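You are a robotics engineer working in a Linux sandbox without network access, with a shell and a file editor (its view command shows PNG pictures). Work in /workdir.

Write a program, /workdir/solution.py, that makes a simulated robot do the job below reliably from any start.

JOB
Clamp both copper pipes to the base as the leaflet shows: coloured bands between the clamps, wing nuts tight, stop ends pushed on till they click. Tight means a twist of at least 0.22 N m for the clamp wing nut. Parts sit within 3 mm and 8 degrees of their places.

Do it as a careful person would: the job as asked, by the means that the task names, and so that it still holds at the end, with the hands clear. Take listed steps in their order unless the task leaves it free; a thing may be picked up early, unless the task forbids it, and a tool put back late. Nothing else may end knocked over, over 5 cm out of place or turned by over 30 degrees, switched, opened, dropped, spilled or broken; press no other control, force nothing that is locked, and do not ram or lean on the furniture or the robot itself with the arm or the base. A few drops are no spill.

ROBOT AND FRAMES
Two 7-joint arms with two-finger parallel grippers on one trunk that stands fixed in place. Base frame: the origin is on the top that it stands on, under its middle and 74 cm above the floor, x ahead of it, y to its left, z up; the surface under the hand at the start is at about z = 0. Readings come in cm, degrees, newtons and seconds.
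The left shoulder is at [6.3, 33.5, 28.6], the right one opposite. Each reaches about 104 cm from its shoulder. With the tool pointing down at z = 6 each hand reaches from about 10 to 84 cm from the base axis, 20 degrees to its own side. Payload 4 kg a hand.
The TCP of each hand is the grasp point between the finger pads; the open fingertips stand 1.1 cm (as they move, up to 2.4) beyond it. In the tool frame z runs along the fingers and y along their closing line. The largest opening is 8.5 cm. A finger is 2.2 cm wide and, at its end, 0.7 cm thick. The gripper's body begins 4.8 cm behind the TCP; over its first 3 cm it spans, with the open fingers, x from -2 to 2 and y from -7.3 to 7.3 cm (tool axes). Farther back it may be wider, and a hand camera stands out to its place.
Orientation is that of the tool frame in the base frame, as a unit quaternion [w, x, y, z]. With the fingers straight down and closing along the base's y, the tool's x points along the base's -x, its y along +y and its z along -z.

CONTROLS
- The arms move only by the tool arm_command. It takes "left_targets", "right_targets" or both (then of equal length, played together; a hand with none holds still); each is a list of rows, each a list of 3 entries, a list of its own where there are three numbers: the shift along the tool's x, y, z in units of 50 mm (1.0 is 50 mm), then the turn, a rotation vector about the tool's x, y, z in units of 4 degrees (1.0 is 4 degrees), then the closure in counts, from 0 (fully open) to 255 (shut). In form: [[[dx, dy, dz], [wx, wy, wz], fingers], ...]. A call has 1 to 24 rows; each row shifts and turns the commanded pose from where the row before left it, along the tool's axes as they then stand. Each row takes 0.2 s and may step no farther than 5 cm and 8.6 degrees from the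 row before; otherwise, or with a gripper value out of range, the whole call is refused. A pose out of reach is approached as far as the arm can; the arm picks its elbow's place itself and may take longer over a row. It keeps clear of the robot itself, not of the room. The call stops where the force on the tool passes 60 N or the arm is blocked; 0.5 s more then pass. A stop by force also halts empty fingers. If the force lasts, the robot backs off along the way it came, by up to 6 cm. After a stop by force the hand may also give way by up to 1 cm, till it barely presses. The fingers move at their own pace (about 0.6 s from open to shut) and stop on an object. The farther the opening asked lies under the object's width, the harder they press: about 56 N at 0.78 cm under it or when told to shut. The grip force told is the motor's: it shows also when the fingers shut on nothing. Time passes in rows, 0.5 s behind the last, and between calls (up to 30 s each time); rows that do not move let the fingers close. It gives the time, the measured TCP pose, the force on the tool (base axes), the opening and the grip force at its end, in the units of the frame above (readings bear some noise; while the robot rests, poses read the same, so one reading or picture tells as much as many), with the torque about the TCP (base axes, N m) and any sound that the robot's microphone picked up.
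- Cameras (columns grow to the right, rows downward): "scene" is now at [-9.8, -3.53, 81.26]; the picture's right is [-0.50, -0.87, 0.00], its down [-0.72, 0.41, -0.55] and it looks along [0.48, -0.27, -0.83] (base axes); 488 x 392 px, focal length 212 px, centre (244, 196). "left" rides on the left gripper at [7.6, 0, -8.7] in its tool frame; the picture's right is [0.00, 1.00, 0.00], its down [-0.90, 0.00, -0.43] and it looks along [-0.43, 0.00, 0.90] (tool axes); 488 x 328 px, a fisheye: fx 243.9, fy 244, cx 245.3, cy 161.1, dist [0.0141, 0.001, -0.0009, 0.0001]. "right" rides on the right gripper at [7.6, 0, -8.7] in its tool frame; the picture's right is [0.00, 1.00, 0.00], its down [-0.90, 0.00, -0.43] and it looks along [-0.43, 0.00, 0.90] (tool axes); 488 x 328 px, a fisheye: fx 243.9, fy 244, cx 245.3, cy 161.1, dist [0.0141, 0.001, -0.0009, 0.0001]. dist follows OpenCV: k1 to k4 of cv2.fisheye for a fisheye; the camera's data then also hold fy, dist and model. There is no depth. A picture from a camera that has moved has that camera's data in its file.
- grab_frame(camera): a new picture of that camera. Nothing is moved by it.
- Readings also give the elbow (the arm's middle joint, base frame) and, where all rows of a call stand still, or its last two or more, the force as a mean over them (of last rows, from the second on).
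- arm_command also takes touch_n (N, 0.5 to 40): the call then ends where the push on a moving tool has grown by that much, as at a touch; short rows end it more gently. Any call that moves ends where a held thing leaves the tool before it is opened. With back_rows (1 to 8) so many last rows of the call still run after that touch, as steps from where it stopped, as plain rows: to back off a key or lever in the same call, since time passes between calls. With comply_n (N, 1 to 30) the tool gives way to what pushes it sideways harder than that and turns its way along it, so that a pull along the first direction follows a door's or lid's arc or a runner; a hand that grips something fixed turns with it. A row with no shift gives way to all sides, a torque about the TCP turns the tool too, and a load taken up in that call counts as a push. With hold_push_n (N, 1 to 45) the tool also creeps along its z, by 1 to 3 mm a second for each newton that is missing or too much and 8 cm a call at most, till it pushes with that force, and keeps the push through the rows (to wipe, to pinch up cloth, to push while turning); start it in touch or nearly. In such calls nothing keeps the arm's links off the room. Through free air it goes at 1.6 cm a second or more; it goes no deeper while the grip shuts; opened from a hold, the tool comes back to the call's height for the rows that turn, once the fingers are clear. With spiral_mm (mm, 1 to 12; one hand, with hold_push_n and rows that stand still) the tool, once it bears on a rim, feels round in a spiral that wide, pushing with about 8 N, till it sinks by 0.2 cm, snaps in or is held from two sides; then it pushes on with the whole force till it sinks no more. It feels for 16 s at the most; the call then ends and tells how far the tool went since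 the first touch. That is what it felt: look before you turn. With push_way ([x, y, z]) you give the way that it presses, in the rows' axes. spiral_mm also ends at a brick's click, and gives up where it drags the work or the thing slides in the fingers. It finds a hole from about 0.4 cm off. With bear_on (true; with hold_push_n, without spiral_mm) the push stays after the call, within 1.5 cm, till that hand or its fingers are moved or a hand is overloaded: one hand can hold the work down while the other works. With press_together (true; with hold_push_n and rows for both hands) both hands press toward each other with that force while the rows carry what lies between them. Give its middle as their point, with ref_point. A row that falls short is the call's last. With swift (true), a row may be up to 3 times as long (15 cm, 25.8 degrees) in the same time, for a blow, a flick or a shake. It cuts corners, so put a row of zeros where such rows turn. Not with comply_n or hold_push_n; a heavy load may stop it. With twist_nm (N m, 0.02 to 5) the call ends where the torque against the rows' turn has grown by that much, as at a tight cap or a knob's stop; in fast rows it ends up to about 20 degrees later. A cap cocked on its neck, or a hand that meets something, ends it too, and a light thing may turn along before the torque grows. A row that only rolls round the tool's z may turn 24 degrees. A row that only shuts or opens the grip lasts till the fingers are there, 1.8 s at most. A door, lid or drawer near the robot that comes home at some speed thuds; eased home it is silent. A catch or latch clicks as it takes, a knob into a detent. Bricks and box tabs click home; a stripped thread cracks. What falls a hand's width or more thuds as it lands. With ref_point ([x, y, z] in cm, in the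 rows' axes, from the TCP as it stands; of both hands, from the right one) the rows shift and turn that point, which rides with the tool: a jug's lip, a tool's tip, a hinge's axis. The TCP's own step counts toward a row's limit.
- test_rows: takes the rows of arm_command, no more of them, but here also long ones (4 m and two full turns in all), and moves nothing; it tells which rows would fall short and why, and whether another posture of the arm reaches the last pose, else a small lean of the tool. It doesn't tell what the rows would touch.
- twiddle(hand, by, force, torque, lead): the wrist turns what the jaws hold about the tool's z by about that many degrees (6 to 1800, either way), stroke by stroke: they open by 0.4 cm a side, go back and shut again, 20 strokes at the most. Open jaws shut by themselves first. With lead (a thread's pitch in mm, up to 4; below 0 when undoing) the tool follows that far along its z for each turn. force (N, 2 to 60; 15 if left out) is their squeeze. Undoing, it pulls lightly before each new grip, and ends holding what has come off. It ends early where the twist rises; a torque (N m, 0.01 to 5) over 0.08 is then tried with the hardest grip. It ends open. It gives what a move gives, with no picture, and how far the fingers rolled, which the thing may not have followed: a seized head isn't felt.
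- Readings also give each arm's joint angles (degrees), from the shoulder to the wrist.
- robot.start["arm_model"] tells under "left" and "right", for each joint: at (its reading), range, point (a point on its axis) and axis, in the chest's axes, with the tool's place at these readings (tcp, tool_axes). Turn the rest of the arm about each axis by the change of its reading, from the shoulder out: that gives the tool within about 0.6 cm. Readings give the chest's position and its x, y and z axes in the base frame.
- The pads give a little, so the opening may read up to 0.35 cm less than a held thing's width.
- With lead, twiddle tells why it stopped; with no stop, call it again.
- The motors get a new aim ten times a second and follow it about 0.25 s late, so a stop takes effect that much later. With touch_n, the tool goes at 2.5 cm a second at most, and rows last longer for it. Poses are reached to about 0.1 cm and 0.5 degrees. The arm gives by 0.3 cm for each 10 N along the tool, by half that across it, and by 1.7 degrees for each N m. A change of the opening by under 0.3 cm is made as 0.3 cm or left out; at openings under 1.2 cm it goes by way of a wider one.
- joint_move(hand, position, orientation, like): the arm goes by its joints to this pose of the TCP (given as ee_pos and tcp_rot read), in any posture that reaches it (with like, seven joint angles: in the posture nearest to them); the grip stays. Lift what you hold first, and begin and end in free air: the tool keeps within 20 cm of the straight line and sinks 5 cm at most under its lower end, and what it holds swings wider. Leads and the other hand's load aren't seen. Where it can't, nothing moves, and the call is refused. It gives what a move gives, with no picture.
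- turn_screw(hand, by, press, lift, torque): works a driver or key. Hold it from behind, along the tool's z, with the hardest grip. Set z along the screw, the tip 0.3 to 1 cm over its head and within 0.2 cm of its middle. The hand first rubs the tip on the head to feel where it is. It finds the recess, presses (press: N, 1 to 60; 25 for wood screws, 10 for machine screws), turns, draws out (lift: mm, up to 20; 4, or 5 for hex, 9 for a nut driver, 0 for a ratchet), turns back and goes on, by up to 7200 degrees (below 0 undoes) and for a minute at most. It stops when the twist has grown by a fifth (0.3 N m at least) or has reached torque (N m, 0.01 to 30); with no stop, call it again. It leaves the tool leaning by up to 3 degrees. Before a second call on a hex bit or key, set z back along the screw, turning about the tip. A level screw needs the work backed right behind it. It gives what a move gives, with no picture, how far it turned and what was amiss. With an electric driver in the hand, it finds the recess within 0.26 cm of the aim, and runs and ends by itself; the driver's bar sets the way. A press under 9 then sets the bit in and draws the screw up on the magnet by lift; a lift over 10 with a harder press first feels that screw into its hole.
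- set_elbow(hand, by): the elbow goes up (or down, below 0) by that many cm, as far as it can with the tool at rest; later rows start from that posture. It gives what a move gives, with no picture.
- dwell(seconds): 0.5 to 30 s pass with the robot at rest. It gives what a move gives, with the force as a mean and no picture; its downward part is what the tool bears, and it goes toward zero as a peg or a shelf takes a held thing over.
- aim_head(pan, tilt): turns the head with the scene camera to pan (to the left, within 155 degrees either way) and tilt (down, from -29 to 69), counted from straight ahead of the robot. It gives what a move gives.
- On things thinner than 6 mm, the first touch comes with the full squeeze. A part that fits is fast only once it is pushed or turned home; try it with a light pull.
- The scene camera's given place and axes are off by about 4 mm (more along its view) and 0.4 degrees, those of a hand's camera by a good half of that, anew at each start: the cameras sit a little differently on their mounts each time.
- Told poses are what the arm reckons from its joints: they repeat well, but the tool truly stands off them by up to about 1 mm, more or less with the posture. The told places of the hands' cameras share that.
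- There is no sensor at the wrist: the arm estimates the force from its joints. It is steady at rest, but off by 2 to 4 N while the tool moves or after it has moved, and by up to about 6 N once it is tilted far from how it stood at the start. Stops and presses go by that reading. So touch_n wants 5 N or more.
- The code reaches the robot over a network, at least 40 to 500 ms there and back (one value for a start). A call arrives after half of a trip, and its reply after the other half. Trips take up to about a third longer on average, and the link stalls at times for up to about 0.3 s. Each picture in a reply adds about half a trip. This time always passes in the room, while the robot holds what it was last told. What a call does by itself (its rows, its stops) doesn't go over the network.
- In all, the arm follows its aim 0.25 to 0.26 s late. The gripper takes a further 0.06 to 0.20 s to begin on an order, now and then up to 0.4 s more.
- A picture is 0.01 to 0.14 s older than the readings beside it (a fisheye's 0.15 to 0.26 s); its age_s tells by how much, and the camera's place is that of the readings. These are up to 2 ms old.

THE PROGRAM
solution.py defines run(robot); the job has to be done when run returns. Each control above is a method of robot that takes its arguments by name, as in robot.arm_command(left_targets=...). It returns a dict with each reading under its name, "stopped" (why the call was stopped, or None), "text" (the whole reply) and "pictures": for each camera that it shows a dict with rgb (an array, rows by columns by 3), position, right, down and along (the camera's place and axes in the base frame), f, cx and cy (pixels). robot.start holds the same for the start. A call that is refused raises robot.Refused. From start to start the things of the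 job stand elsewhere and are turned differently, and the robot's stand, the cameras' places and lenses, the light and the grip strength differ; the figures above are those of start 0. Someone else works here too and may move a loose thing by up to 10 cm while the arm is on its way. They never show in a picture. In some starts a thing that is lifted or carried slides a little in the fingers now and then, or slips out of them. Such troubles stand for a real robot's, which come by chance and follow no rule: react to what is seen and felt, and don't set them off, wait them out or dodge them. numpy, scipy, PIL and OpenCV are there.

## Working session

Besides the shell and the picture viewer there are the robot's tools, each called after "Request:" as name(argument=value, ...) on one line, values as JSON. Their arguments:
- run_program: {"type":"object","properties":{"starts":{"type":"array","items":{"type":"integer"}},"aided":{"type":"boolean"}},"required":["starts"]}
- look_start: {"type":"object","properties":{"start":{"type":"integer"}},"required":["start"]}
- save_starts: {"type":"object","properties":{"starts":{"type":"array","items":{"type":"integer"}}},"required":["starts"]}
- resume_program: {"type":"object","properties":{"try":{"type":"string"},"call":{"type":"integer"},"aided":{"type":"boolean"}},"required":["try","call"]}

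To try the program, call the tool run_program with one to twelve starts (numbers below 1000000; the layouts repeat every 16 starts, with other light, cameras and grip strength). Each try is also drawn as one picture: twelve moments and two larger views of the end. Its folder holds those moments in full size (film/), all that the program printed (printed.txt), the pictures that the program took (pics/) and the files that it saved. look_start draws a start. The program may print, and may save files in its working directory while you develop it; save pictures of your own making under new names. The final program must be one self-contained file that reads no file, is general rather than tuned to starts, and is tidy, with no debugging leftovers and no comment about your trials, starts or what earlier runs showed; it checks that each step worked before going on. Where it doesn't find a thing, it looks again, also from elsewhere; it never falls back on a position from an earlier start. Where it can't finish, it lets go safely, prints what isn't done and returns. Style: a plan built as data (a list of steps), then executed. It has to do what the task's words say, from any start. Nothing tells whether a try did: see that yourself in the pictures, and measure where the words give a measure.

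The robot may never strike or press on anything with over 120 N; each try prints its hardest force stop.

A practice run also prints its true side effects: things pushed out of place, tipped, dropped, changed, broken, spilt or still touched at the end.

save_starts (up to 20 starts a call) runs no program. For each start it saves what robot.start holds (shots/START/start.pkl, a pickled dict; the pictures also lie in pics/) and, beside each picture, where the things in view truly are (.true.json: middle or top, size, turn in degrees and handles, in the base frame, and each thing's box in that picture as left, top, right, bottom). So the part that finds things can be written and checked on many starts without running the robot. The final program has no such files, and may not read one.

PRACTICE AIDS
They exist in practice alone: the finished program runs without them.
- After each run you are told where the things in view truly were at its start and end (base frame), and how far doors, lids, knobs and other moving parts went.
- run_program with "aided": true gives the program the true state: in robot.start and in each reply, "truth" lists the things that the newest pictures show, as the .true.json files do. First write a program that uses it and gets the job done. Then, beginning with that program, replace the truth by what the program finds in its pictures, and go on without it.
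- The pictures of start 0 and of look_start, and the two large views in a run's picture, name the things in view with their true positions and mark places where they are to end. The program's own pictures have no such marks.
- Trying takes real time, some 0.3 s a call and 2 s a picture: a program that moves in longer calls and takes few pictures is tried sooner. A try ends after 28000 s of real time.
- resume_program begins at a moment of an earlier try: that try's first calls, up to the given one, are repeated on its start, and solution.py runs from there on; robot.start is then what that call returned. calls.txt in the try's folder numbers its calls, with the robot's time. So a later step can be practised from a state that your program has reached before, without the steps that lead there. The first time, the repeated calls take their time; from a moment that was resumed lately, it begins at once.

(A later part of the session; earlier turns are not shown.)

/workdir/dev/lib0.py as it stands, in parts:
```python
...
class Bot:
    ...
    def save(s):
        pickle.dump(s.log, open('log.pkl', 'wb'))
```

Request:
run_program(starts=[191,192,193,194,195,196,197,198,199,200,201,202])

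```text
start 191: the program ran to its end; ended at 1598 s after 818 calls; force stops 0; side effects: none; picture: runs/046_start191/film.png
truly, at the start (base frame, cm): 
truly, at the end (base frame, cm): clamp shell middle [33.3, 27.3, 1.7], turned 90.0 degrees; clamp shell middle [33.3, 27.4, 3.5], turned 90.0 degrees; clamp cover plate middle [33.3, 27.5, 4.2], turned 89.0 degrees; clamp shell middle [33.3, 15.4, 3.5], turned 90.0 degrees; clamp cover plate middle [33.2, 15.5, 4.2], turned -90.0 degrees; red banded pipe middle [31.5, 23.6, 2.6], turned 172.0 degrees; blue banded pipe middle [35.1, 19.2, 2.6], turned 0.0 degrees; clamp wing nut middle [33.2, 27.4, 5.8], turned -73.0 degrees; clamp wing nut middle [33.2, 15.4, 5.8], turned 70.0 degrees; pipe stop end middle [35.1, 5.7, 2.6], turned -32.0 degrees; pipe stop end middle [31.5, 37.1, 2.6], turned 1.0 degrees; red pipe holder middle [45.4, 46.4, 0.8], turned -81.0 degrees
clear the way for the pipes: the fingers did not close on the cover plate as they should
Done.

start 192: the program ran to its end; ended at 1547 s after 778 calls; force stops 0; side effects: none; picture: runs/046_start192/film.png
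truly, at the start (base frame, cm): clamp shell middle [12.1, -13.3, 0.9], turned 170.0 degrees; clamp shell middle [21.2, 11.6, 0.9], turned -66.0 degrees; clamp cover plate middle [28.6, 2.2, 0.5], turned -2.0 degrees; clamp shell middle [33.4, -55.0, 0.9], turned -123.0 degrees; clamp shell middle [15.3, -42.8, 0.9], turned -63.0 degrees; clamp cover plate middle [20.8, -18.2, 0.5], turned 31.0 degrees; red banded pipe middle [45.6, -2.4, 1.9], turned -96.0 degrees; blue banded pipe middle [47.8, -38.0, 1.9], turned -110.0 degrees; clamp wing nut middle [34.5, 6.7, 0.6], turned -150.0 degrees; clamp wing nut middle [32.3, -43.1, 0.6], turned 5.0 degrees; pipe stop end middle [14.6, -5.9, 1.5], turned 73.0 degrees; pipe stop end middle [17.3, -29.1, 1.5], turned 124.0 degrees; grey parts bin middle [64.0, -66.0, 3.0], turned -90.0 degrees; blue pipe holder middle [47.7, -38.3, 0.8], turned -110.0 degrees; pipe run leaflet middle [67.2, -21.6, 13.3], turned -94.0 degrees; red pipe holder middle [45.6, -2.1, 0.8], turned -96.0 degrees
truly, at the end (base frame, cm): clamp shell middle [32.9, -11.8, 1.7], turned 89.0 degrees; clamp shell middle [32.8, -23.6, 3.5], turned -91.0 degrees; clamp cover plate middle [33.0, -11.8, 4.2], turned 90.0 degrees; clamp shell middle [32.8, -23.7, 1.7], turned -91.0 degrees; clamp shell middle [32.9, -11.7, 3.5], turned 89.0 degrees; clamp cover plate middle [32.8, -23.7, 4.2], turned 89.0 degrees; red banded pipe middle [31.1, -15.5, 2.6], turned 175.0 degrees; blue banded pipe middle [34.6, -19.9, 2.6], turned -4.0 degrees; clamp wing nut middle [32.8, -23.7, 5.8], turned 149.0 degrees; clamp wing nut middle [33.0, -11.7, 5.8], turned -31.0 degrees; pipe stop end middle [31.3, -2.0, 2.6], turned 175.0 degrees; pipe stop end middle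 [34.4, -33.4, 2.6], turned 68.0 degrees; blue pipe holder middle [47.7, -38.3, 0.8], turned -110.0 degrees
Done.

start 193: the program ran to its end; ended at 1734 s after 848 calls; force stops 0; side effects: none; picture: runs/046_start193/film.png
truly, at the start (base frame, cm): clamp shell middle [21.7, 44.3, 0.9], turned 112.0 degrees; clamp shell middle [14.7, 54.8, 0.9], turned -65.0 degrees; clamp cover plate middle [20.1, 18.8, 0.5], turned -159.0 degrees; clamp shell middle [29.5, 5.3, 0.9], turned 7.0 degrees; clamp shell middle [14.1, -10.2, 0.9], turned -67.0 degrees; clamp cover plate middle [55.4, 14.7, 0.5], turned 166.0 degrees; red banded pipe middle [46.3, 41.9, 1.9], turned -105.0 degrees; blue banded pipe middle [44.9, 2.6, 1.9], turned -87.0 degrees; clamp wing nut middle [33.3, 55.6, 0.6], turned 112.0 degrees; clamp wing nut middle [39.9, -18.6, 0.6], turned 36.0 degrees; pipe stop end middle [34.4, 40.7, 1.5], turned 116.0 degrees; pipe stop end middle [11.4, 15.7, 1.5], turned 116.0 degrees; red pipe holder middle [46.4, 42.2, 0.8], turned -105.0 degrees; blue pipe holder middle [44.9, 2.3, 0.8], turned -87.0 degrees; clamp base middle [33.0, 22.0, 2.8], turned -90.0 degrees; black parts bin middle [64.0, 70.0, 3.0], turned -90.0 degrees
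truly, at the end (base frame, cm): clamp shell middle [32.9, 27.5, 1.7], turned 91.0 degrees; clamp shell middle [32.9, 27.5, 3.5], turned 91.0 degrees; clamp cover plate middle [33.0, 15.5, 4.2], turned -90.0 degrees; clamp cover plate middle [32.9, 27.5, 4.2], turned 90.0 degrees; red banded pipe middle [31.1, 23.7, 2.6], turned -179.0 degrees; blue banded pipe middle [34.8, 19.5, 2.6], turned 1.0 degrees; clamp wing nut middle [32.9, 27.5, 5.8], turned -74.0 degrees; clamp wing nut middle [33.1, 15.5, 5.8], turned -38.0 degrees; pipe stop end middle [31.0, 37.2, 2.6], turned -30.0 degrees; pipe stop end middle [34.9, 5.9, 2.6], turned 89.0 degrees; red pipe holder middle [46.5, 42.2, 0.8], turned -105.0 degrees
put a lower shell on stud 2: the fingers did not close on the clamp shell as they should
Done.

start 194: the program ran to its end; ended at 1662 s after 856 calls; force stops 0; side effects: none; picture: runs/046_start194/film.png
truly, at the start (base frame, cm): 
truly, at the end (base frame, cm): clamp shell middle [27.9, 1.6, 1.7], turned -89.0 degrees; clamp shell middle [27.9, 1.6, 3.5], turned -89.0 degrees; clamp cover plate middle [27.8, 13.6, 4.2], turned 91.0 degrees; clamp shell middle [27.7, 13.6, 1.7], turned 91.0 degrees; clamp shell middle [27.7, 13.6, 3.5], turned 91.0 degrees; clamp cover plate middle [28.0, 1.7, 4.2], turned -89.0 degrees; red banded pipe middle [26.0, 9.9, 2.6], turned -179.0 degrees; blue banded pipe middle [29.7, 5.5, 2.6], turned -7.0 degrees; clamp wing nut middle [28.0, 1.6, 5.8], turned -71.0 degrees; clamp wing nut middle [27.8, 13.6, 5.8], turned 7.0 degrees; pipe stop end middle [29.8, -8.0, 2.6], turned -87.0 degrees; pipe stop end middle [25.8, 23.4, 2.6], turned -179.0 degrees; black parts bin middle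 [59.0, 55.0, 3.0], turned -90.0 degrees
start a wing nut on stud 1: stopped (right hand): the held thing left the tool; the commanded pose is now the measured one
Done.

start 195: the program ran to its end; ended at 1561 s after 811 calls; force stops 0; side effects: none; picture: runs/046_start195/film.png
truly, at the start (base frame, cm): clamp shell middle [10.9, 14.7, 0.9], turned 4.0 degrees; clamp shell middle [22.1, 37.1, 0.9], turned -109.0 degrees; clamp cover plate middle [29.3, 56.5, 0.5], turned 93.0 degrees; clamp shell middle [24.9, -2.5, 0.9], turned -37.0 degrees; clamp shell middle [23.3, -15.6, 0.9], turned -51.0 degrees; clamp cover plate middle [4.6, -14.4, 0.5], turned 159.0 degrees; red banded pipe middle [40.4, 34.4, 1.9], turned -101.0 degrees; blue banded pipe middle [42.4, 0.3, 1.9], turned -81.0 degrees; clamp wing nut middle [33.3, 44.9, 0.6], turned 77.0 degrees; clamp wing nut middle [31.9, -0.3, 0.6], turned -114.0 degrees; pipe stop end middle [13.1, 25.9, 1.5], turned 112.0 degrees; pipe stop end middle [17.5, 0.6, 1.5], turned 94.0 degrees; blue pipe holder middle [42.5, 0.0, 0.8], turned -81.0 degrees; red pipe holder middle [40.5, 34.7, 0.8], turned -101.0 degrees; clamp base middle [28.0, 17.0, 2.8], turned -90.0 degrees; pipe run leaflet middle [61.3, 19.3, 13.3], turned -97.0 degrees
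truly, at the end (base frame, cm): clamp shell middle [28.1, 22.7, 1.7], turned 89.0 degrees; clamp shell middle [28.1, 22.7, 3.5], turned 89.0 degrees; clamp cover plate middle [28.1, 10.7, 4.2], turned 90.0 degrees; clamp shell middle [28.0, 10.7, 1.7], turned -90.0 degrees; clamp shell middle [28.0, 10.7, 3.5], turned 89.0 degrees; clamp cover plate middle [28.1, 22.7, 4.2], turned 90.0 degrees; red banded pipe middle [26.3, 18.9, 2.6], turned 179.0 degrees; blue banded pipe middle [29.9, 14.4, 2.6], turned -1.0 degrees; clamp wing nut middle [28.1, 22.6, 5.8], turned -163.0 degrees; clamp wing nut middle [28.1, 10.6, 5.8], turned -114.0 degrees; pipe stop end middle [29.7, 0.9, 2.6], turned -35.0 degrees; pipe stop end middle [26.4, 32.4, 2.6], turned -178.0 degrees; red pipe holder middle [40.5, 34.7, 0.8], turned -101.0 degrees; black parts bin middle [59.0, 65.0, 3.0], turned -90.0 degrees
put a cover plate on stud 1: the fingers did not close on the cover plate as they should
Done.

start 196: the program ran to its end; ended at 1548 s after 801 calls; force stops 0; side effects: none; picture: runs/046_start196/film.png
truly, at the start (base frame, cm): 
truly, at the end (base frame, cm): clamp shell middle [32.9, -23.6, 1.7], turned -90.0 degrees; clamp shell middle [32.9, -23.5, 3.5], turned -90.0 degrees; clamp cover plate middle [33.1, -11.7, 4.2], turned -91.0 degrees; clamp shell middle [33.0, -11.6, 1.7], turned -90.0 degrees; clamp shell middle [33.0, -11.6, 3.5], turned 89.0 degrees; clamp cover plate middle [33.0, -23.5, 4.2], turned 89.0 degrees; red banded pipe middle [31.2, -15.4, 2.6], turned -172.0 degrees; blue banded pipe middle [34.7, -19.8, 2.6], turned 12.0 degrees; clamp wing nut middle [33.0, -23.6, 5.8], turned 86.0 degrees; clamp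 wing nut middle [33.0, -11.6, 5.8], turned -36.0 degrees; pipe stop end middle [34.6, -33.3, 2.6], turned -179.0 degrees; pipe stop end middle [31.3, -1.9, 2.6], turned -105.0 degrees; blue pipe holder middle [48.5, -37.4, 0.8], turned -83.0 degrees
Done.

start 197: the program ran to its end; ended at 1673 s after 854 calls; force stops 0; side effects: none; picture: runs/046_start197/film.png
truly, at the start (base frame, cm): 
truly, at the end (base frame, cm): clamp shell middle [33.1, 27.8, 1.7], turned 89.0 degrees; clamp shell middle [33.1, 27.7, 3.5], turned 89.0 degrees; clamp cover plate middle [33.2, 27.8, 4.2], turned -91.0 degrees; clamp cover plate middle [33.0, 15.9, 4.2], turned 89.0 degrees; red banded pipe middle [31.3, 24.1, 2.6], turned -152.0 degrees; blue banded pipe middle [34.8, 19.6, 2.6], turned -1.0 degrees; clamp wing nut middle [33.0, 15.8, 5.8], turned 32.0 degrees; clamp wing nut middle [33.1, 27.8, 5.8], turned 17.0 degrees; pipe stop end middle [34.6, 6.1, 2.6], turned -92.0 degrees; pipe stop end middle [31.5, 37.7, 2.6], turned 178.0 degrees; red pipe holder middle [49.7, 40.0, 0.8], turned -102.0 degrees
Done.

start 198: the program ran to its end; ended at 1596 s after 830 calls; force stops 0; side effects: none; picture: runs/046_start198/film.png
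truly, at the start (base frame, cm): clamp shell middle [13.8, -20.4, 0.9], turned 85.0 degrees; clamp shell middle [25.5, 13.4, 0.9], turned -96.0 degrees; clamp cover plate middle [8.9, -9.1, 0.5], turned -41.0 degrees; clamp shell middle [36.8, -42.7, 0.9], turned -91.0 degrees; clamp shell middle [23.0, -40.4, 0.9], turned -74.0 degrees; clamp cover plate middle [13.8, -45.0, 0.5], turned 110.0 degrees; red banded pipe middle [44.2, 1.2, 1.9], turned -87.0 degrees; blue banded pipe middle [47.4, -32.6, 1.9], turned -86.0 degrees; clamp wing nut middle [39.6, 23.2, 0.6], turned -77.0 degrees; clamp wing nut middle [23.4, -55.1, 0.6], turned 25.0 degrees; pipe stop end middle [32.6, -4.5, 1.5], turned 93.0 degrees; pipe stop end middle [33.5, -35.6, 1.5], turned 80.0 degrees; red pipe holder middle [44.1, 1.5, 0.8], turned -87.0 degrees; pipe run leaflet middle [65.4, -26.8, 13.3], turned -100.0 degrees; blue pipe holder middle [47.4, -32.9, 0.8], turned -86.0 degrees; clamp base middle [33.0, -18.0, 2.8], turned -90.0 degrees
truly, at the end (base frame, cm): clamp shell middle [32.6, -11.7, 1.7], turned -90.0 degrees; clamp shell middle [32.6, -23.6, 3.5], turned -90.0 degrees; clamp cover plate middle [32.7, -11.8, 4.2], turned 90.0 degrees; clamp shell middle [32.6, -23.7, 1.7], turned 90.0 degrees; clamp shell middle [32.6, -11.8, 3.5], turned -90.0 degrees; clamp cover plate middle [32.7, -23.7, 4.2], turned -90.0 degrees; red banded pipe middle [30.8, -15.5, 2.6], turned 166.0 degrees; blue banded pipe middle [34.4, -20.0, 2.6], turned -12.0 degrees; clamp wing nut middle [32.7, -23.7, 5.8], turned -166.0 degrees; clamp wing nut middle [32.6, -11.7, 5.8], turned -47.0 degrees; pipe stop end middle [30.8, -2.0, 2.6], turned -106.0 degrees; pipe stop end middle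 [34.4, -33.5, 2.6], turned 74.0 degrees
put a cover plate on stud 2: the fingers did not close on the cover plate as they should
Done.

start 199: the program ran to its end; ended at 1749 s after 772 calls; force stops 0; side effects: none; picture: runs/046_start199/film.png
truly, at the start (base frame, cm): 
truly, at the end (base frame, cm): clamp shell middle [33.1, 28.1, 1.7], turned 90.0 degrees; clamp shell middle [33.1, 28.1, 3.5], turned 89.0 degrees; clamp cover plate middle [33.0, 28.1, 4.2], turned -90.0 degrees; clamp cover plate middle [33.0, 16.1, 4.2], turned 90.0 degrees; red banded pipe middle [31.2, 24.3, 2.6], turned 179.0 degrees; blue banded pipe middle [34.8, 20.0, 2.6], turned -5.0 degrees; clamp wing nut middle [33.1, 28.1, 5.8], turned -136.0 degrees; clamp wing nut middle [33.0, 16.1, 5.8], turned 115.0 degrees; pipe stop end middle [34.7, 6.5, 2.6], turned -88.0 degrees; pipe stop end middle [31.3, 37.8, 2.6], turned -154.0 degrees; red pipe holder middle [46.7, 37.0, 0.8], turned -93.0 degrees
Done.

start 200: the program ran to its end; ended at 1735 s after 926 calls; force stops 0; side effects: none; picture: runs/046_start200/film.png
truly, at the start (base frame, cm): 
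truly, at the end (base frame, cm): clamp shell middle [32.9, -11.0, 1.7], turned 89.0 degrees; clamp shell middle [32.6, -23.0, 3.5], turned -91.0 degrees; clamp cover plate middle [32.9, -11.1, 4.2], turned 89.0 degrees; clamp shell middle [32.6, -23.0, 1.7], turned 89.0 degrees; clamp shell middle [32.9, -11.1, 3.5], turned 89.0 degrees; clamp cover plate middle [32.7, -23.1, 4.2], turned 89.0 degrees; red banded pipe middle [31.0, -14.8, 2.6], turned -163.0 degrees; blue banded pipe middle [34.5, -19.3, 2.6], turned 16.0 degrees; clamp wing nut middle [32.9, -11.1, 5.8], turned -13.0 degrees; clamp wing nut middle [32.7, -23.1, 5.8], turned -121.0 degrees; pipe stop end middle [31.3, -1.3, 2.6], turned 169.0 degrees; pipe stop end middle [34.2, -32.9, 2.6], turned 74.0 degrees; blue pipe holder middle [45.5, -37.0, 0.8], turned -90.0 degrees
put a lower shell on stud 2: the fingers did not close on the clamp shell as they should
put a cover plate on stud 2: stopped in row 4 (left hand): the held thing left the tool; the commanded pose is now the measured one
Done.

start 201: the program ran to its end; ended at 1553 s after 815 calls; force stops 0; side effects: none; picture: runs/046_start201/film.png
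truly, at the start (base frame, cm): clamp shell middle [26.6, 39.5, 0.9], turned -168.0 degrees; clamp shell middle [12.6, 49.8, 0.9], turned -124.0 degrees; clamp cover plate middle [53.0, 34.2, 0.5], turned 30.0 degrees; clamp shell middle [14.7, 26.2, 0.9], turned -45.0 degrees; clamp shell middle [11.5, -8.6, 0.9], turned -75.0 degrees; clamp cover plate middle [40.2, 3.6, 0.5], turned -171.0 degrees; red banded pipe middle [43.8, 40.4, 1.9], turned -94.0 degrees; blue banded pipe middle [50.9, 7.7, 1.9], turned -73.0 degrees; clamp wing nut middle [41.7, 66.8, 0.6], turned 160.0 degrees; clamp wing nut middle [33.2, -2.8, 0.6], turned -86.0 degrees; pipe stop end middle [18.6, 37.8, 1.5], turned 61.0 degrees; pipe stop end middle [17.1, 9.0, 1.5], turned 108.0 degrees; red pipe holder middle [43.8, 40.7, 0.8], turned -94.0 degrees; blue pipe holder middle [51.0, 7.4, 0.8], turned -73.0 degrees; clamp base middle [33.0, 22.0, 2.8], turned -90.0 degrees; pipe run leaflet middle [68.5, 22.7, 13.3], turned -92.0 degrees
truly, at the end (base frame, cm): clamp shell middle [33.3, 27.2, 3.5], turned 89.0 degrees; clamp cover plate middle [33.3, 27.1, 4.2], turned -92.0 degrees; clamp shell middle [33.3, 27.2, 1.7], turned -91.0 degrees; clamp shell middle [33.0, 15.2, 3.5], turned 89.0 degrees; clamp cover plate middle [33.1, 15.3, 4.2], turned -91.0 degrees; red banded pipe middle [31.4, 23.4, 2.6], turned 179.0 degrees; blue banded pipe middle [34.9, 18.9, 2.6], turned 30.0 degrees; clamp wing nut middle [33.1, 15.2, 5.8], turned -141.0 degrees; clamp wing nut middle [33.3, 27.2, 5.8], turned 22.0 degrees; pipe stop end middle [34.6, 5.4, 2.6], turned -179.0 degrees; pipe stop end middle [31.8, 36.9, 2.6], turned -102.0 degrees; red pipe holder middle [43.8, 40.7, 0.8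], turned -94.0 degrees
Done.

start 202: the program ran to its end; ended at 1619 s after 859 calls; force stops 0; side effects: none; picture: runs/046_start202/film.png
truly, at the start (base frame, cm): 
truly, at the end (base frame, cm): clamp shell middle [32.9, -13.6, 1.7], turned 91.0 degrees; clamp shell middle [32.9, -13.5, 3.5], turned -90.0 degrees; clamp cover plate middle [32.9, -13.5, 4.2], turned 91.0 degrees; clamp shell middle [32.8, -1.6, 1.7], turned -89.0 degrees; clamp shell middle [32.8, -1.7, 3.5], turned 91.0 degrees; clamp cover plate middle [32.8, -1.6, 4.2], turned 91.0 degrees; red banded pipe middle [31.0, -5.5, 2.6], turned 165.0 degrees; blue banded pipe middle [34.7, -9.8, 2.6], turned -11.0 degrees; clamp wing nut middle [32.7, -1.6, 5.8], turned 144.0 degrees; clamp wing nut middle [32.9, -13.6, 5.8], turned 28.0 degrees; pipe stop end middle [30.9, 8.1, 2.6], turned 150.0 degrees; pipe stop end middle [34.8, -23.3, 2.6], turned 180.0 degrees
Done.
```

```bash
cd /workdir && cmp solution.py keep/final_046.py && echo same && ls runs/046_start191 && for s in 191 192 193 194 195 196 197 198 199 200 201 202; do echo "== $s"; cat runs/046_start$s/printed.txt; done; echo; tail -40 runs/046_start200/calls.txt | cut -c1-220
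```

```text
same
calls.txt
film
film.png
pics
printed.txt
solution.py
== 191
clear the way for the pipes: the fingers did not close on the cover plate as they should
Done.
== 192
Done.
== 193
put a lower shell on stud 2: the fingers did not close on the clamp shell as they should
Done.
== 194
start a wing nut on stud 1: stopped (right hand): the held thing left the tool; the commanded pose is now the measured one
Done.
== 195
put a cover plate on stud 1: the fingers did not close on the cover plate as they should
Done.
== 196
Done.
== 197
Done.
== 198
put a cover plate on stud 2: the fingers did not close on the cover plate as they should
Done.
== 199
Done.
== 200
put a lower shell on stud 2: the fingers did not close on the clamp shell as they should
put a cover plate on stud 2: stopped in row 4 (left hand): the held thing left the tool; the commanded pose is now the measured one
Done.
== 201
Done.
== 202
Done.

886 1654.0 s joint_move
887 1655.2 s dwell
888 1655.2 s grab_frame
889 1659.9 s joint_move
890 1662.4 s joint_move
891 1663.2 s arm_command
892 1665.5 s joint_move
893 1667.8 s joint_move
894 1670.0 s joint_move
895 1674.6 s arm_command
896 1677.2 s arm_command
897 1678.7 s arm_command
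898 1681.3 s joint_move
899 1683.8 s joint_move
900 1688.4 s arm_command
901 1691.3 s arm_command
902 1692.6 s arm_command
903 1694.0 s arm_command
904 1695.4 s arm_command
905 1696.7 s arm_command
906 1698.1 s arm_command
907 1699.5 s arm_command
908 1700.8 s arm_command
909 1702.2 s arm_command
910 1703.8 s arm_command
911 1705.0 s arm_command
912 1706.3 s arm_command
913 1707.7 s arm_command
914 1709.1 s arm_command
915 1711.4 s joint_move
916 1713.8 s joint_move
917 1716.0 s joint_move
918 1717.4 s arm_command
919 1720.5 s joint_move
920 1723.6 s joint_move
921 1726.7 s joint_move
922 1727.8 s dwell
923 1727.9 s grab_frame
924 1732.7 s joint_move
925 1735.3 s joint_move
```

View /workdir/runs/046_start200/film.png

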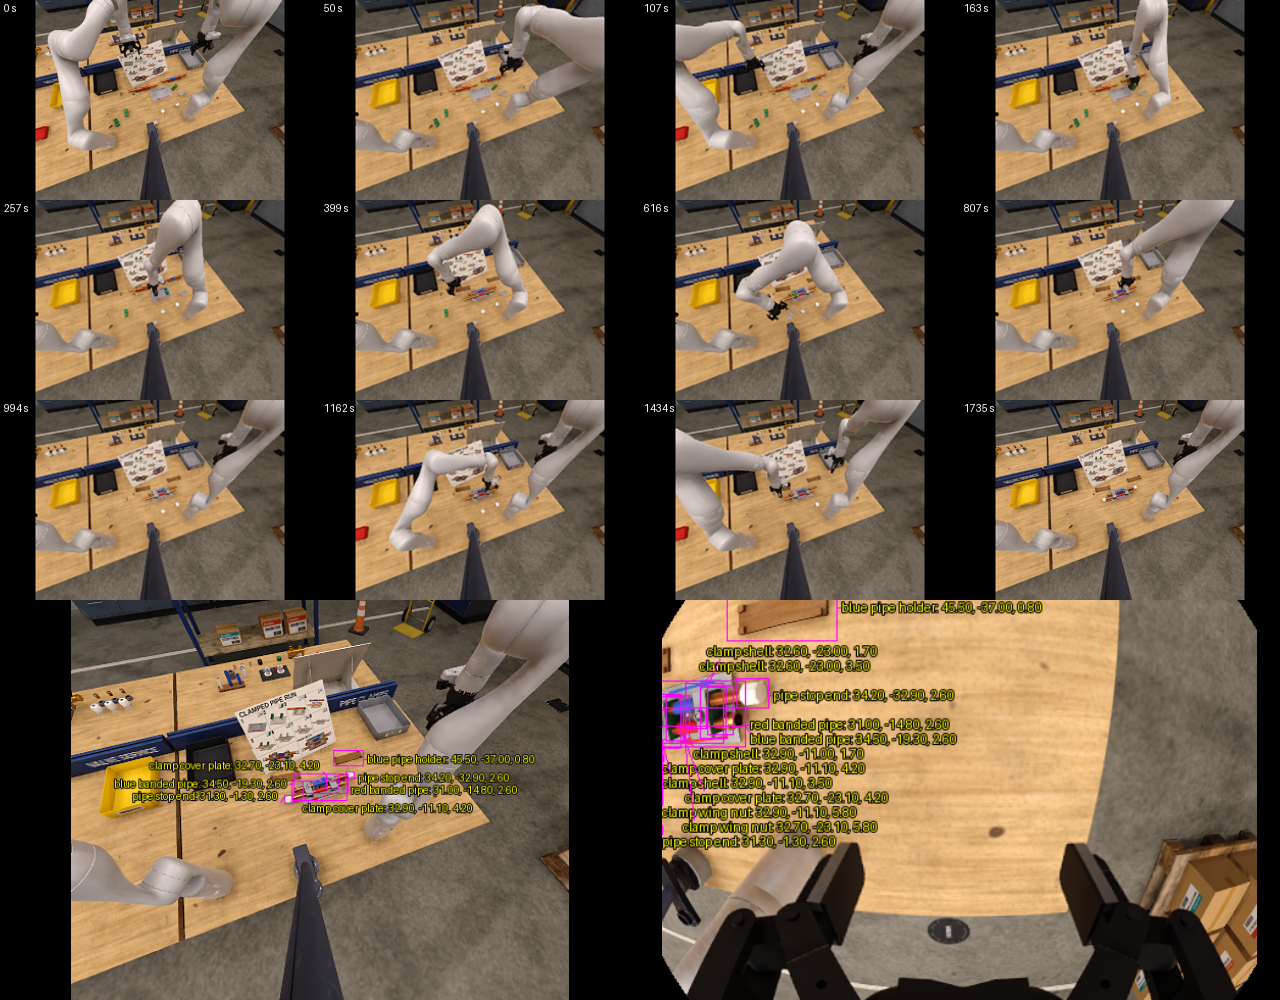

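View /workdir/runs/046_start194/film.png

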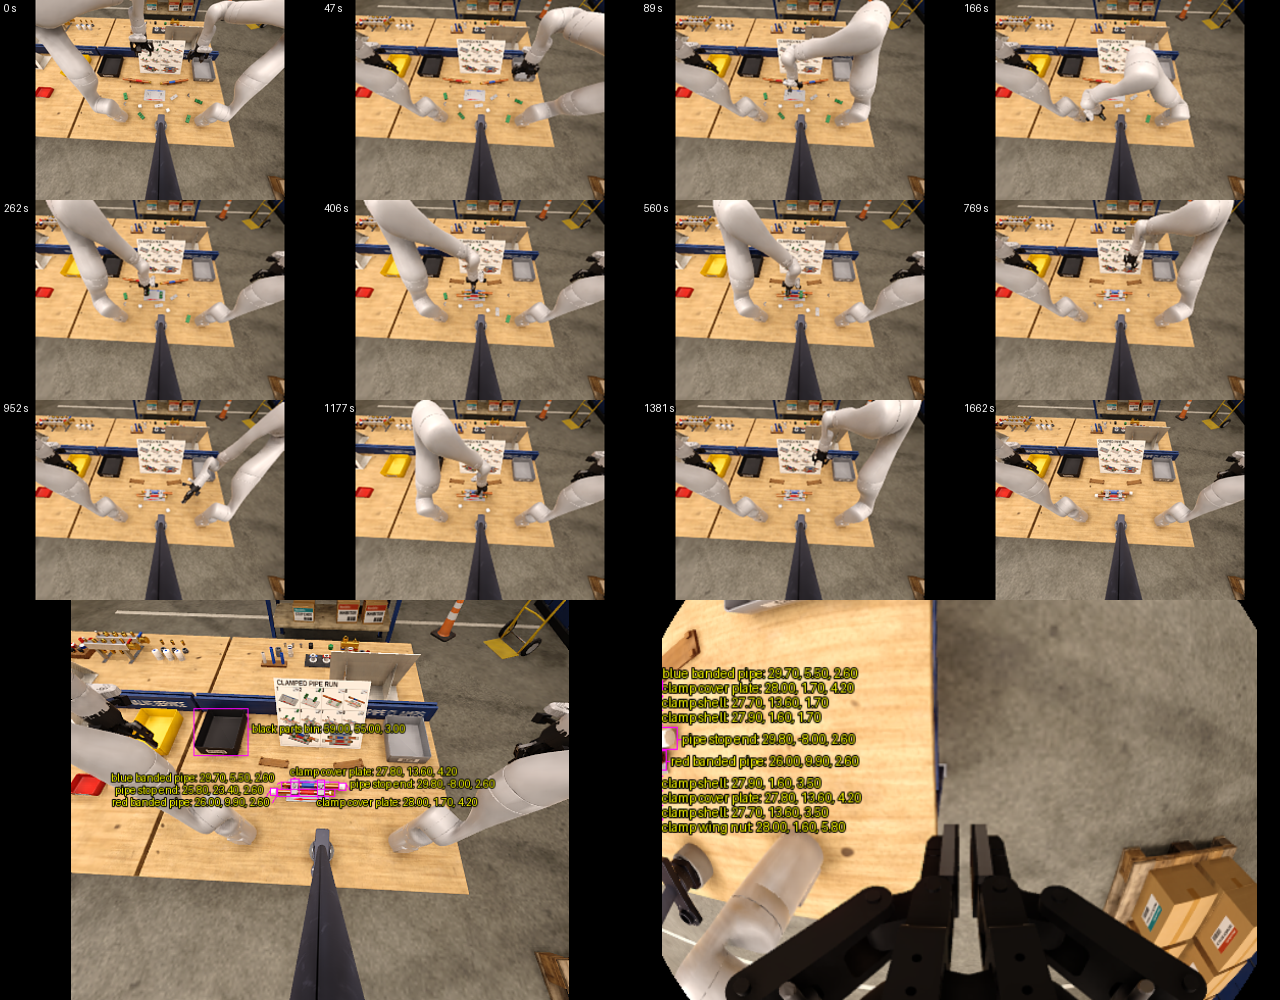

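```bash
cd /workdir && cat > /tmp/chk.py <<'E'
import numpy as np
# nut1, nut2, red, blue, red cap, blue cap (from the run's reply)
D={191:[(33.2,27.4),(33.2,15.4),(31.5,23.6),(35.1,19.2),(31.5,37.1),(35.1,5.7)],
192:[(33.0,-11.7),(32.8,-23.7),(31.1,-15.5),(34.6,-19.9),(31.3,-2.0),(34.4,-33.4)],
193:[(32.9,27.5),(33.1,15.5),(31.1,23.7),(34.8,19.5),(31.0,37.2),(34.9,5.9)],
194:[(27.8,13.6),(28.0,1.6),(26.0,9.9),(29.7,5.5),(25.8,23.4),(29.8,-8.0)],
195:[(28.1,22.6),(28.1,10.6),(26.3,18.9),(29.9,14.4),(26.4,32.4),(29.7,0.9)],
196:[(33.0,-11.6),(33.0,-23.6),(31.2,-15.4),(34.7,-19.8),(31.3,-1.9),(34.6,-33.3)],
197:[(33.1,27.8),(33.0,15.8),(31.3,24.1),(34.8,19.6),(31.5,37.7),(34.6,6.1)],
198:[(32.6,-11.7),(32.7,-23.7),(30.8,-15.5),(34.4,-20.0),(30.8,-2.0),(34.4,-33.5)],
199:[(33.1,28.1),(33.0,16.1),(31.2,24.3),(34.8,20.0),(31.3,37.8),(34.7,6.5)],
200:[(32.9,-11.1),(32.7,-23.1),(31.0,-14.8),(34.5,-19.3),(31.3,-1.3),(34.2,-32.9)],
201:[(33.3,27.2),(33.1,15.2),(31.4,23.4),(34.9,18.9),(31.8,36.9),(34.6,5.4)],
202:[(32.7,-1.6),(32.9,-13.6),(31.0,-5.5),(34.7,-9.8),(30.9,8.1),(34.8,-23.3)]}
for s,v in D.items():
    v=np.array(v);c=(v[0]+v[1])/2;u=v[0]-v[1];u/=np.linalg.norm(u);n=np.array([u[1],-u[0]])
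    f=lambda p:np.round([(p-c)@n,(p-c)@u],2)
    print(s,'red',f(v[2]),'blue',f(v[3]),'caps',round(np.linalg.norm(v[4]-v[2]),2),round(np.linalg.norm(v[5]-v[3]),2))
E
python3 /tmp/chk.py
python3 - <<'E'
import glob
from PIL import Image, ImageDraw
M=Image.new('RGB',(488*3,328*4))
for i,s in enumerate(range(191,203)):
    fs=sorted(f for f in glob.glob(f'/workdir/runs/046_start{s}/pics/*.png') if 'scene' not in f)
    f=max(fs,key=lambda f:int(f.split('/')[-1].split('_')[0]))
    im=Image.open(f).convert('RGB');ImageDraw.Draw(im).text((60,5),f'{s} {f.split("/")[-1]}',fill='yellow')
    M.paste(im,(488*(i%3),328*(i//3)))
M.save('/tmp/ends.png')
E
grep -n -i "twiddle\|torque\|click\|TIGHT" solution.py | head -50
```

```text
191 red [-1.7  2.2] blue [ 1.9 -2.2] caps 13.5 13.5
192 red [-1.84  2.17] blue [ 1.74 -2.17] caps 13.5 13.5
193 red [-1.86  2.23] blue [ 1.77 -2.03] caps 13.5 13.6
194 red [-1.86  2.33] blue [ 1.76 -2.13] caps 13.5 13.5
195 red [-1.8  2.3] blue [ 1.8 -2.2] caps 13.5 13.5
196 red [-1.8  2.2] blue [ 1.7 -2.2] caps 13.5 13.5
197 red [-1.77  2.29] blue [ 1.77 -2.19] caps 13.6 13.5
198 red [-1.83  2.22] blue [ 1.73 -2.31] caps 13.5 13.5
199 red [-1.87  2.18] blue [ 1.77 -2.09] caps 13.5 13.5
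200 red [-1.84  2.27] blue [ 1.74 -2.17] caps 13.5 13.6
201 red [-1.84  2.17] blue [ 1.74 -2.27] caps 13.51 13.5
202 red [-1.76  2.13] blue [ 1.86 -2.23] caps 13.6 13.5
878:        """The torque on the tool about the vertical."""
879:        return float(self.read('ft_torque')[2])
1628:TIGHT = 0.55
1907:    def tighten(self, step):
1908:        """Turn a nut down by half turns, the fingers beside its wings, till it is tight."""
1939:            if drawn and borne - arm.twist > 0.7 * TIGHT:
1948:        raise Mishap('the wing nut does not get tight')
1954:            if arm.twist - free > TIGHT:
1987:        """Push along `way` till a click is heard or the force reaches the limit; then ease off."""
1990:        while sent < 8 and not self.clicked() and (rest - arm.read('wrist_force')) @ way < limit:
1996:    def clicked(self):
1997:        return 'snap' in self.link.heard or 'click' in self.link.heard
2015:        """See that a stop end is home on its pipe; one that has not clicked is pressed on with the fingertips."""
2023:            if short < (0.6 if self.clicked() else 0.25 if pressed else -np.inf):
2035:        raise Mishap('the stop end does not click')
2068:        Step('tighten the wing nut on stud 1', Job.tighten, nuts[:1]),
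2069:        Step('tighten the wing nut on stud 2', Job.tighten, nuts[1:]),
```

View /tmp/ends.png

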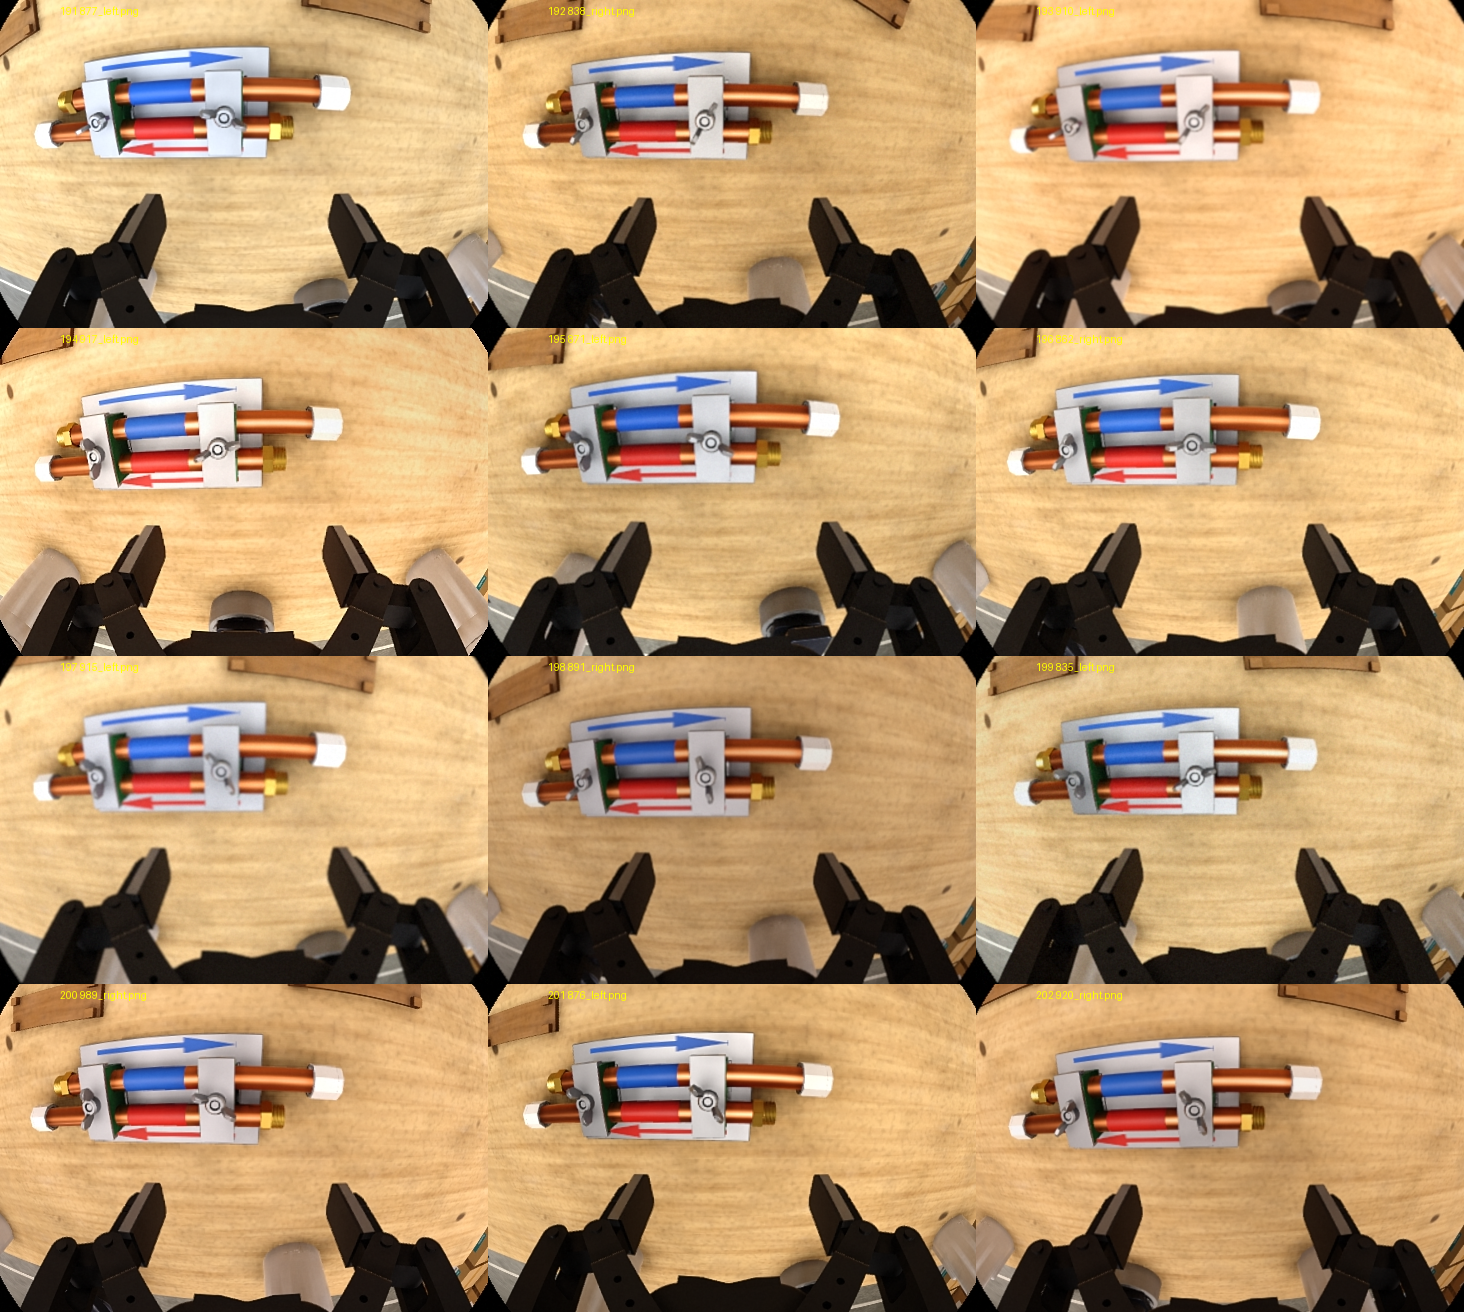

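```bash
cd /workdir && sed -n 1905,1960p solution.py; sed -n 2012,2095p solution.py; cmp solution.py runs/046_start202/solution.py && echo "solution.py is the file that ran"
```

```text
        raise Mishap('the wing nut does not catch its thread')

    def tighten(self, step):
        """Turn a nut down by half turns, the fingers beside its wings, till it is tight."""
        bench, (starting,) = self.bench, step.needs
        nut = starting.part

        def tools():
            wings = turn_of(bench.base @ nut.pose)[2]
            hub = bench.base @ pose((*starting.places[0][:2, 3], NUT_GRIP_Z + tip_reach(0)))
            return [pose(hub[:3, 3], Z * (wings + side)) @ DOWN for side in (90, -90)]

        ways = [[raised(tool, 7), tool] for tool in tools()]
        arm = self.handiest(ways)
        arm.grip(5.2)
        side = self.go(arm, ways)
        bench.measure_base(arm.look())
        arm.settle(raised(tools()[side], 2))
        if arm.touch(tools()[side], 10):
            raise Mishap('the fingers met something on their way to the wing nut')
        arm.settle(tools()[side])
        level, elbow = tools()[side][2, 3], arm.read('elbow')[2]
        for _ in range(22):
            before, free = arm.tool, arm.twist
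            arm.grip(0)
            if arm.opening < 1.2:
                self.redo(starting)
            across = arm.opening > 2.2
            stroke = np.clip(90 - arm.chain.spin * arm.joints[6], 10, 220)
            stopped = not across and arm.roll(stroke, 7.5, 0.1, twist_nm=0.45).get('stopped')
            drawn = stopped and self.draw_up(arm, free)
            nut.pose = nut.pose @ turned(z=-turn_of(inv(before) @ arm.tool)[2])
            borne = arm.twist
            arm.grip(5.2)
            if drawn and borne - arm.twist > 0.7 * TIGHT:
                nut.pose[2, 3] = NUT_HOME
                self.let_go(arm, 5.2)
                if not self.is_there(nut) or nut.centre[2] > NUT_HOME + 0.5:
                    raise Mishap('the wing nut is not seen down on its plate')
                self.confirm(starting.needs, at_hand=True)
                return
            arm.roll(-90 if across else -180, 12, arm.tool[2, 3] - level)
            arm.lift_elbow(elbow)
        raise Mishap('the wing nut does not get tight')

    def draw_up(self, arm, free):
        """Turn on in small steps till the twist has grown well past what is asked for. Tells whether it did."""
        for _ in range(14):
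            arm.roll(5, 2.5)
            if arm.twist - free > TIGHT:
                return True
        return False

    # ---- stop ends

    def touch_end(self, arm, ends, way, costs=0.0):
                self.let_go(step.arm, step.gape)

    def press_home(self, step):
        """See that a stop end is home on its pipe; one that has not clicked is pressed on with the fingertips."""
        bench, (pushing,) = self.bench, step.needs
        pipe = self.pipe_of(pushing)
        for pressed in range(3):
            cap = Part(CAP, pipe.pose @ pose(X * CAP_HOME))
            if not self.is_there(cap):
                self.redo(pushing)
            short = (inv(pipe.pose) @ cap.pose)[0, 3] - CAP_HOME
            if short < (0.6 if self.clicked() else 0.25 if pressed else -np.inf):
                self.note_fitted(pushing, cap)
                return
            face = raised(levelled(bench.base @ pipe.pose), PIPE_Z) @ pose(X * (CAP_HOME + short + CAP_SHAPE.high[0]))
            arm, way = max(self.arms, key=lambda arm: arm.side * face[1, 0]), -face[:3, 0]
            self.park(arm)
            with self.braced(pipe, self.other(arm)):
                stances = grid((0, 15, -15, 30, -30), (45, 35, 25))
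                ends = [face @ turned(x=tilt) @ turned(y=lean) @ DOWN @ pose((-1.1, 0, -tip_reach(0))) for tilt, lean in stances]
                self.touch_end(arm, ends, way, np.abs(stances) @ (1.5, -3))
                self.shove(arm, way, 48)
                self.leave_end(arm, way)
        raise Mishap('the stop end does not click')

    def stand_clear(self, step):
        for arm in self.arms:
            self.park(arm)


def make_plan():
    """The leaflet's steps, in their order."""
    def on_studs(text, action, onto, kind, height, turns, half_height, roll=0.0):
        entry = Z * (STUD_TOP + 0.6 + half_height - height)
        return [Step(f'{text} on stud {i + 1}', action, onto[i:i + 1], kind, pose((0, y, height)) @ turns, entry, roll)
                for i, y in enumerate((-STUD_Y, STUD_Y))]

    across = turned(z=90)
    grooves = [(RED_PIPE, pose((-GROOVE_X, 0, PIPE_Z), Z * 90)), (BLUE_PIPE, pose((GROOVE_X, 0, PIPE_Z), Z * -90))]
    on_pipe = pose(X * CAP_HOME, np.outer((0, 18, -18), X))
    lower_shells = on_studs('put a lower shell', Job.put_on, [], SHELL, 1.7, [across], 0.9)
    pipes = [Step(f'lay the {kind.name} in the shells', Job.put_on, lower_shells, kind, [place], 2 * Z) for kind, place in grooves]
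    upper_shells = on_studs('put an upper shell', Job.put_on, [], SHELL, 3.55, [across @ DOWN], 0.9)
    plates = on_studs('put a cover plate', Job.put_on, upper_shells, PLATE, 4.25, [across], 0.5)
    nuts = on_studs('start a wing nut', Job.start_nut, plates, NUT, NUT_START, [turned(z=45 * i) for i in range(4)], 0, 240)
    caps = [Step(f'push a stop end onto the {kind.name}', Job.push_on, [], CAP, place @ on_pipe, place[:3, 0] * (CAP_DEPTH + 0.7))
            for kind, place in grooves]
    return [
        Step('find the base and the parts', Job.prepare),
        *lower_shells,
        Step('clear the way for the pipes', Job.clear_site),
        *pipes,
        Step('centre the bands between the clamps', Job.centre_pipes, pipes),
        *upper_shells,
        *plates,
        *nuts,
        Step('tighten the wing nut on stud 1', Job.tighten, nuts[:1]),
        Step('tighten the wing nut on stud 2', Job.tighten, nuts[1:]),
        Step('clear the way for the stop ends', Job.clear_site),
        caps[0],
        Step('see the stop end home on the red pipe', Job.press_home, caps[:1]),
        caps[1],
        Step('see the stop end home on the blue pipe', Job.press_home, caps[1:]),
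        Step('take the hands away', Job.stand_clear),
    ]


def run(robot):
    job, plan = Job(robot), make_plan()
    while step := next((step for step in plan if not step.done), None):
        try:
            step.action(job, step)
            step.done = True
        except Mishap as mishap:
            print(f'{step.text}: {mishap}')
            job.recover()
            step.mishaps += 1
            if step.mishaps == 8:
                with contextlib.suppress(Mishap):
                    job.stand_clear(step)
                    plan[-1].done = True
                print('Not done:', '; '.join(step.text for step in plan if not step.done))
                return
    print('Done.')
solution.py is the file that ran
```

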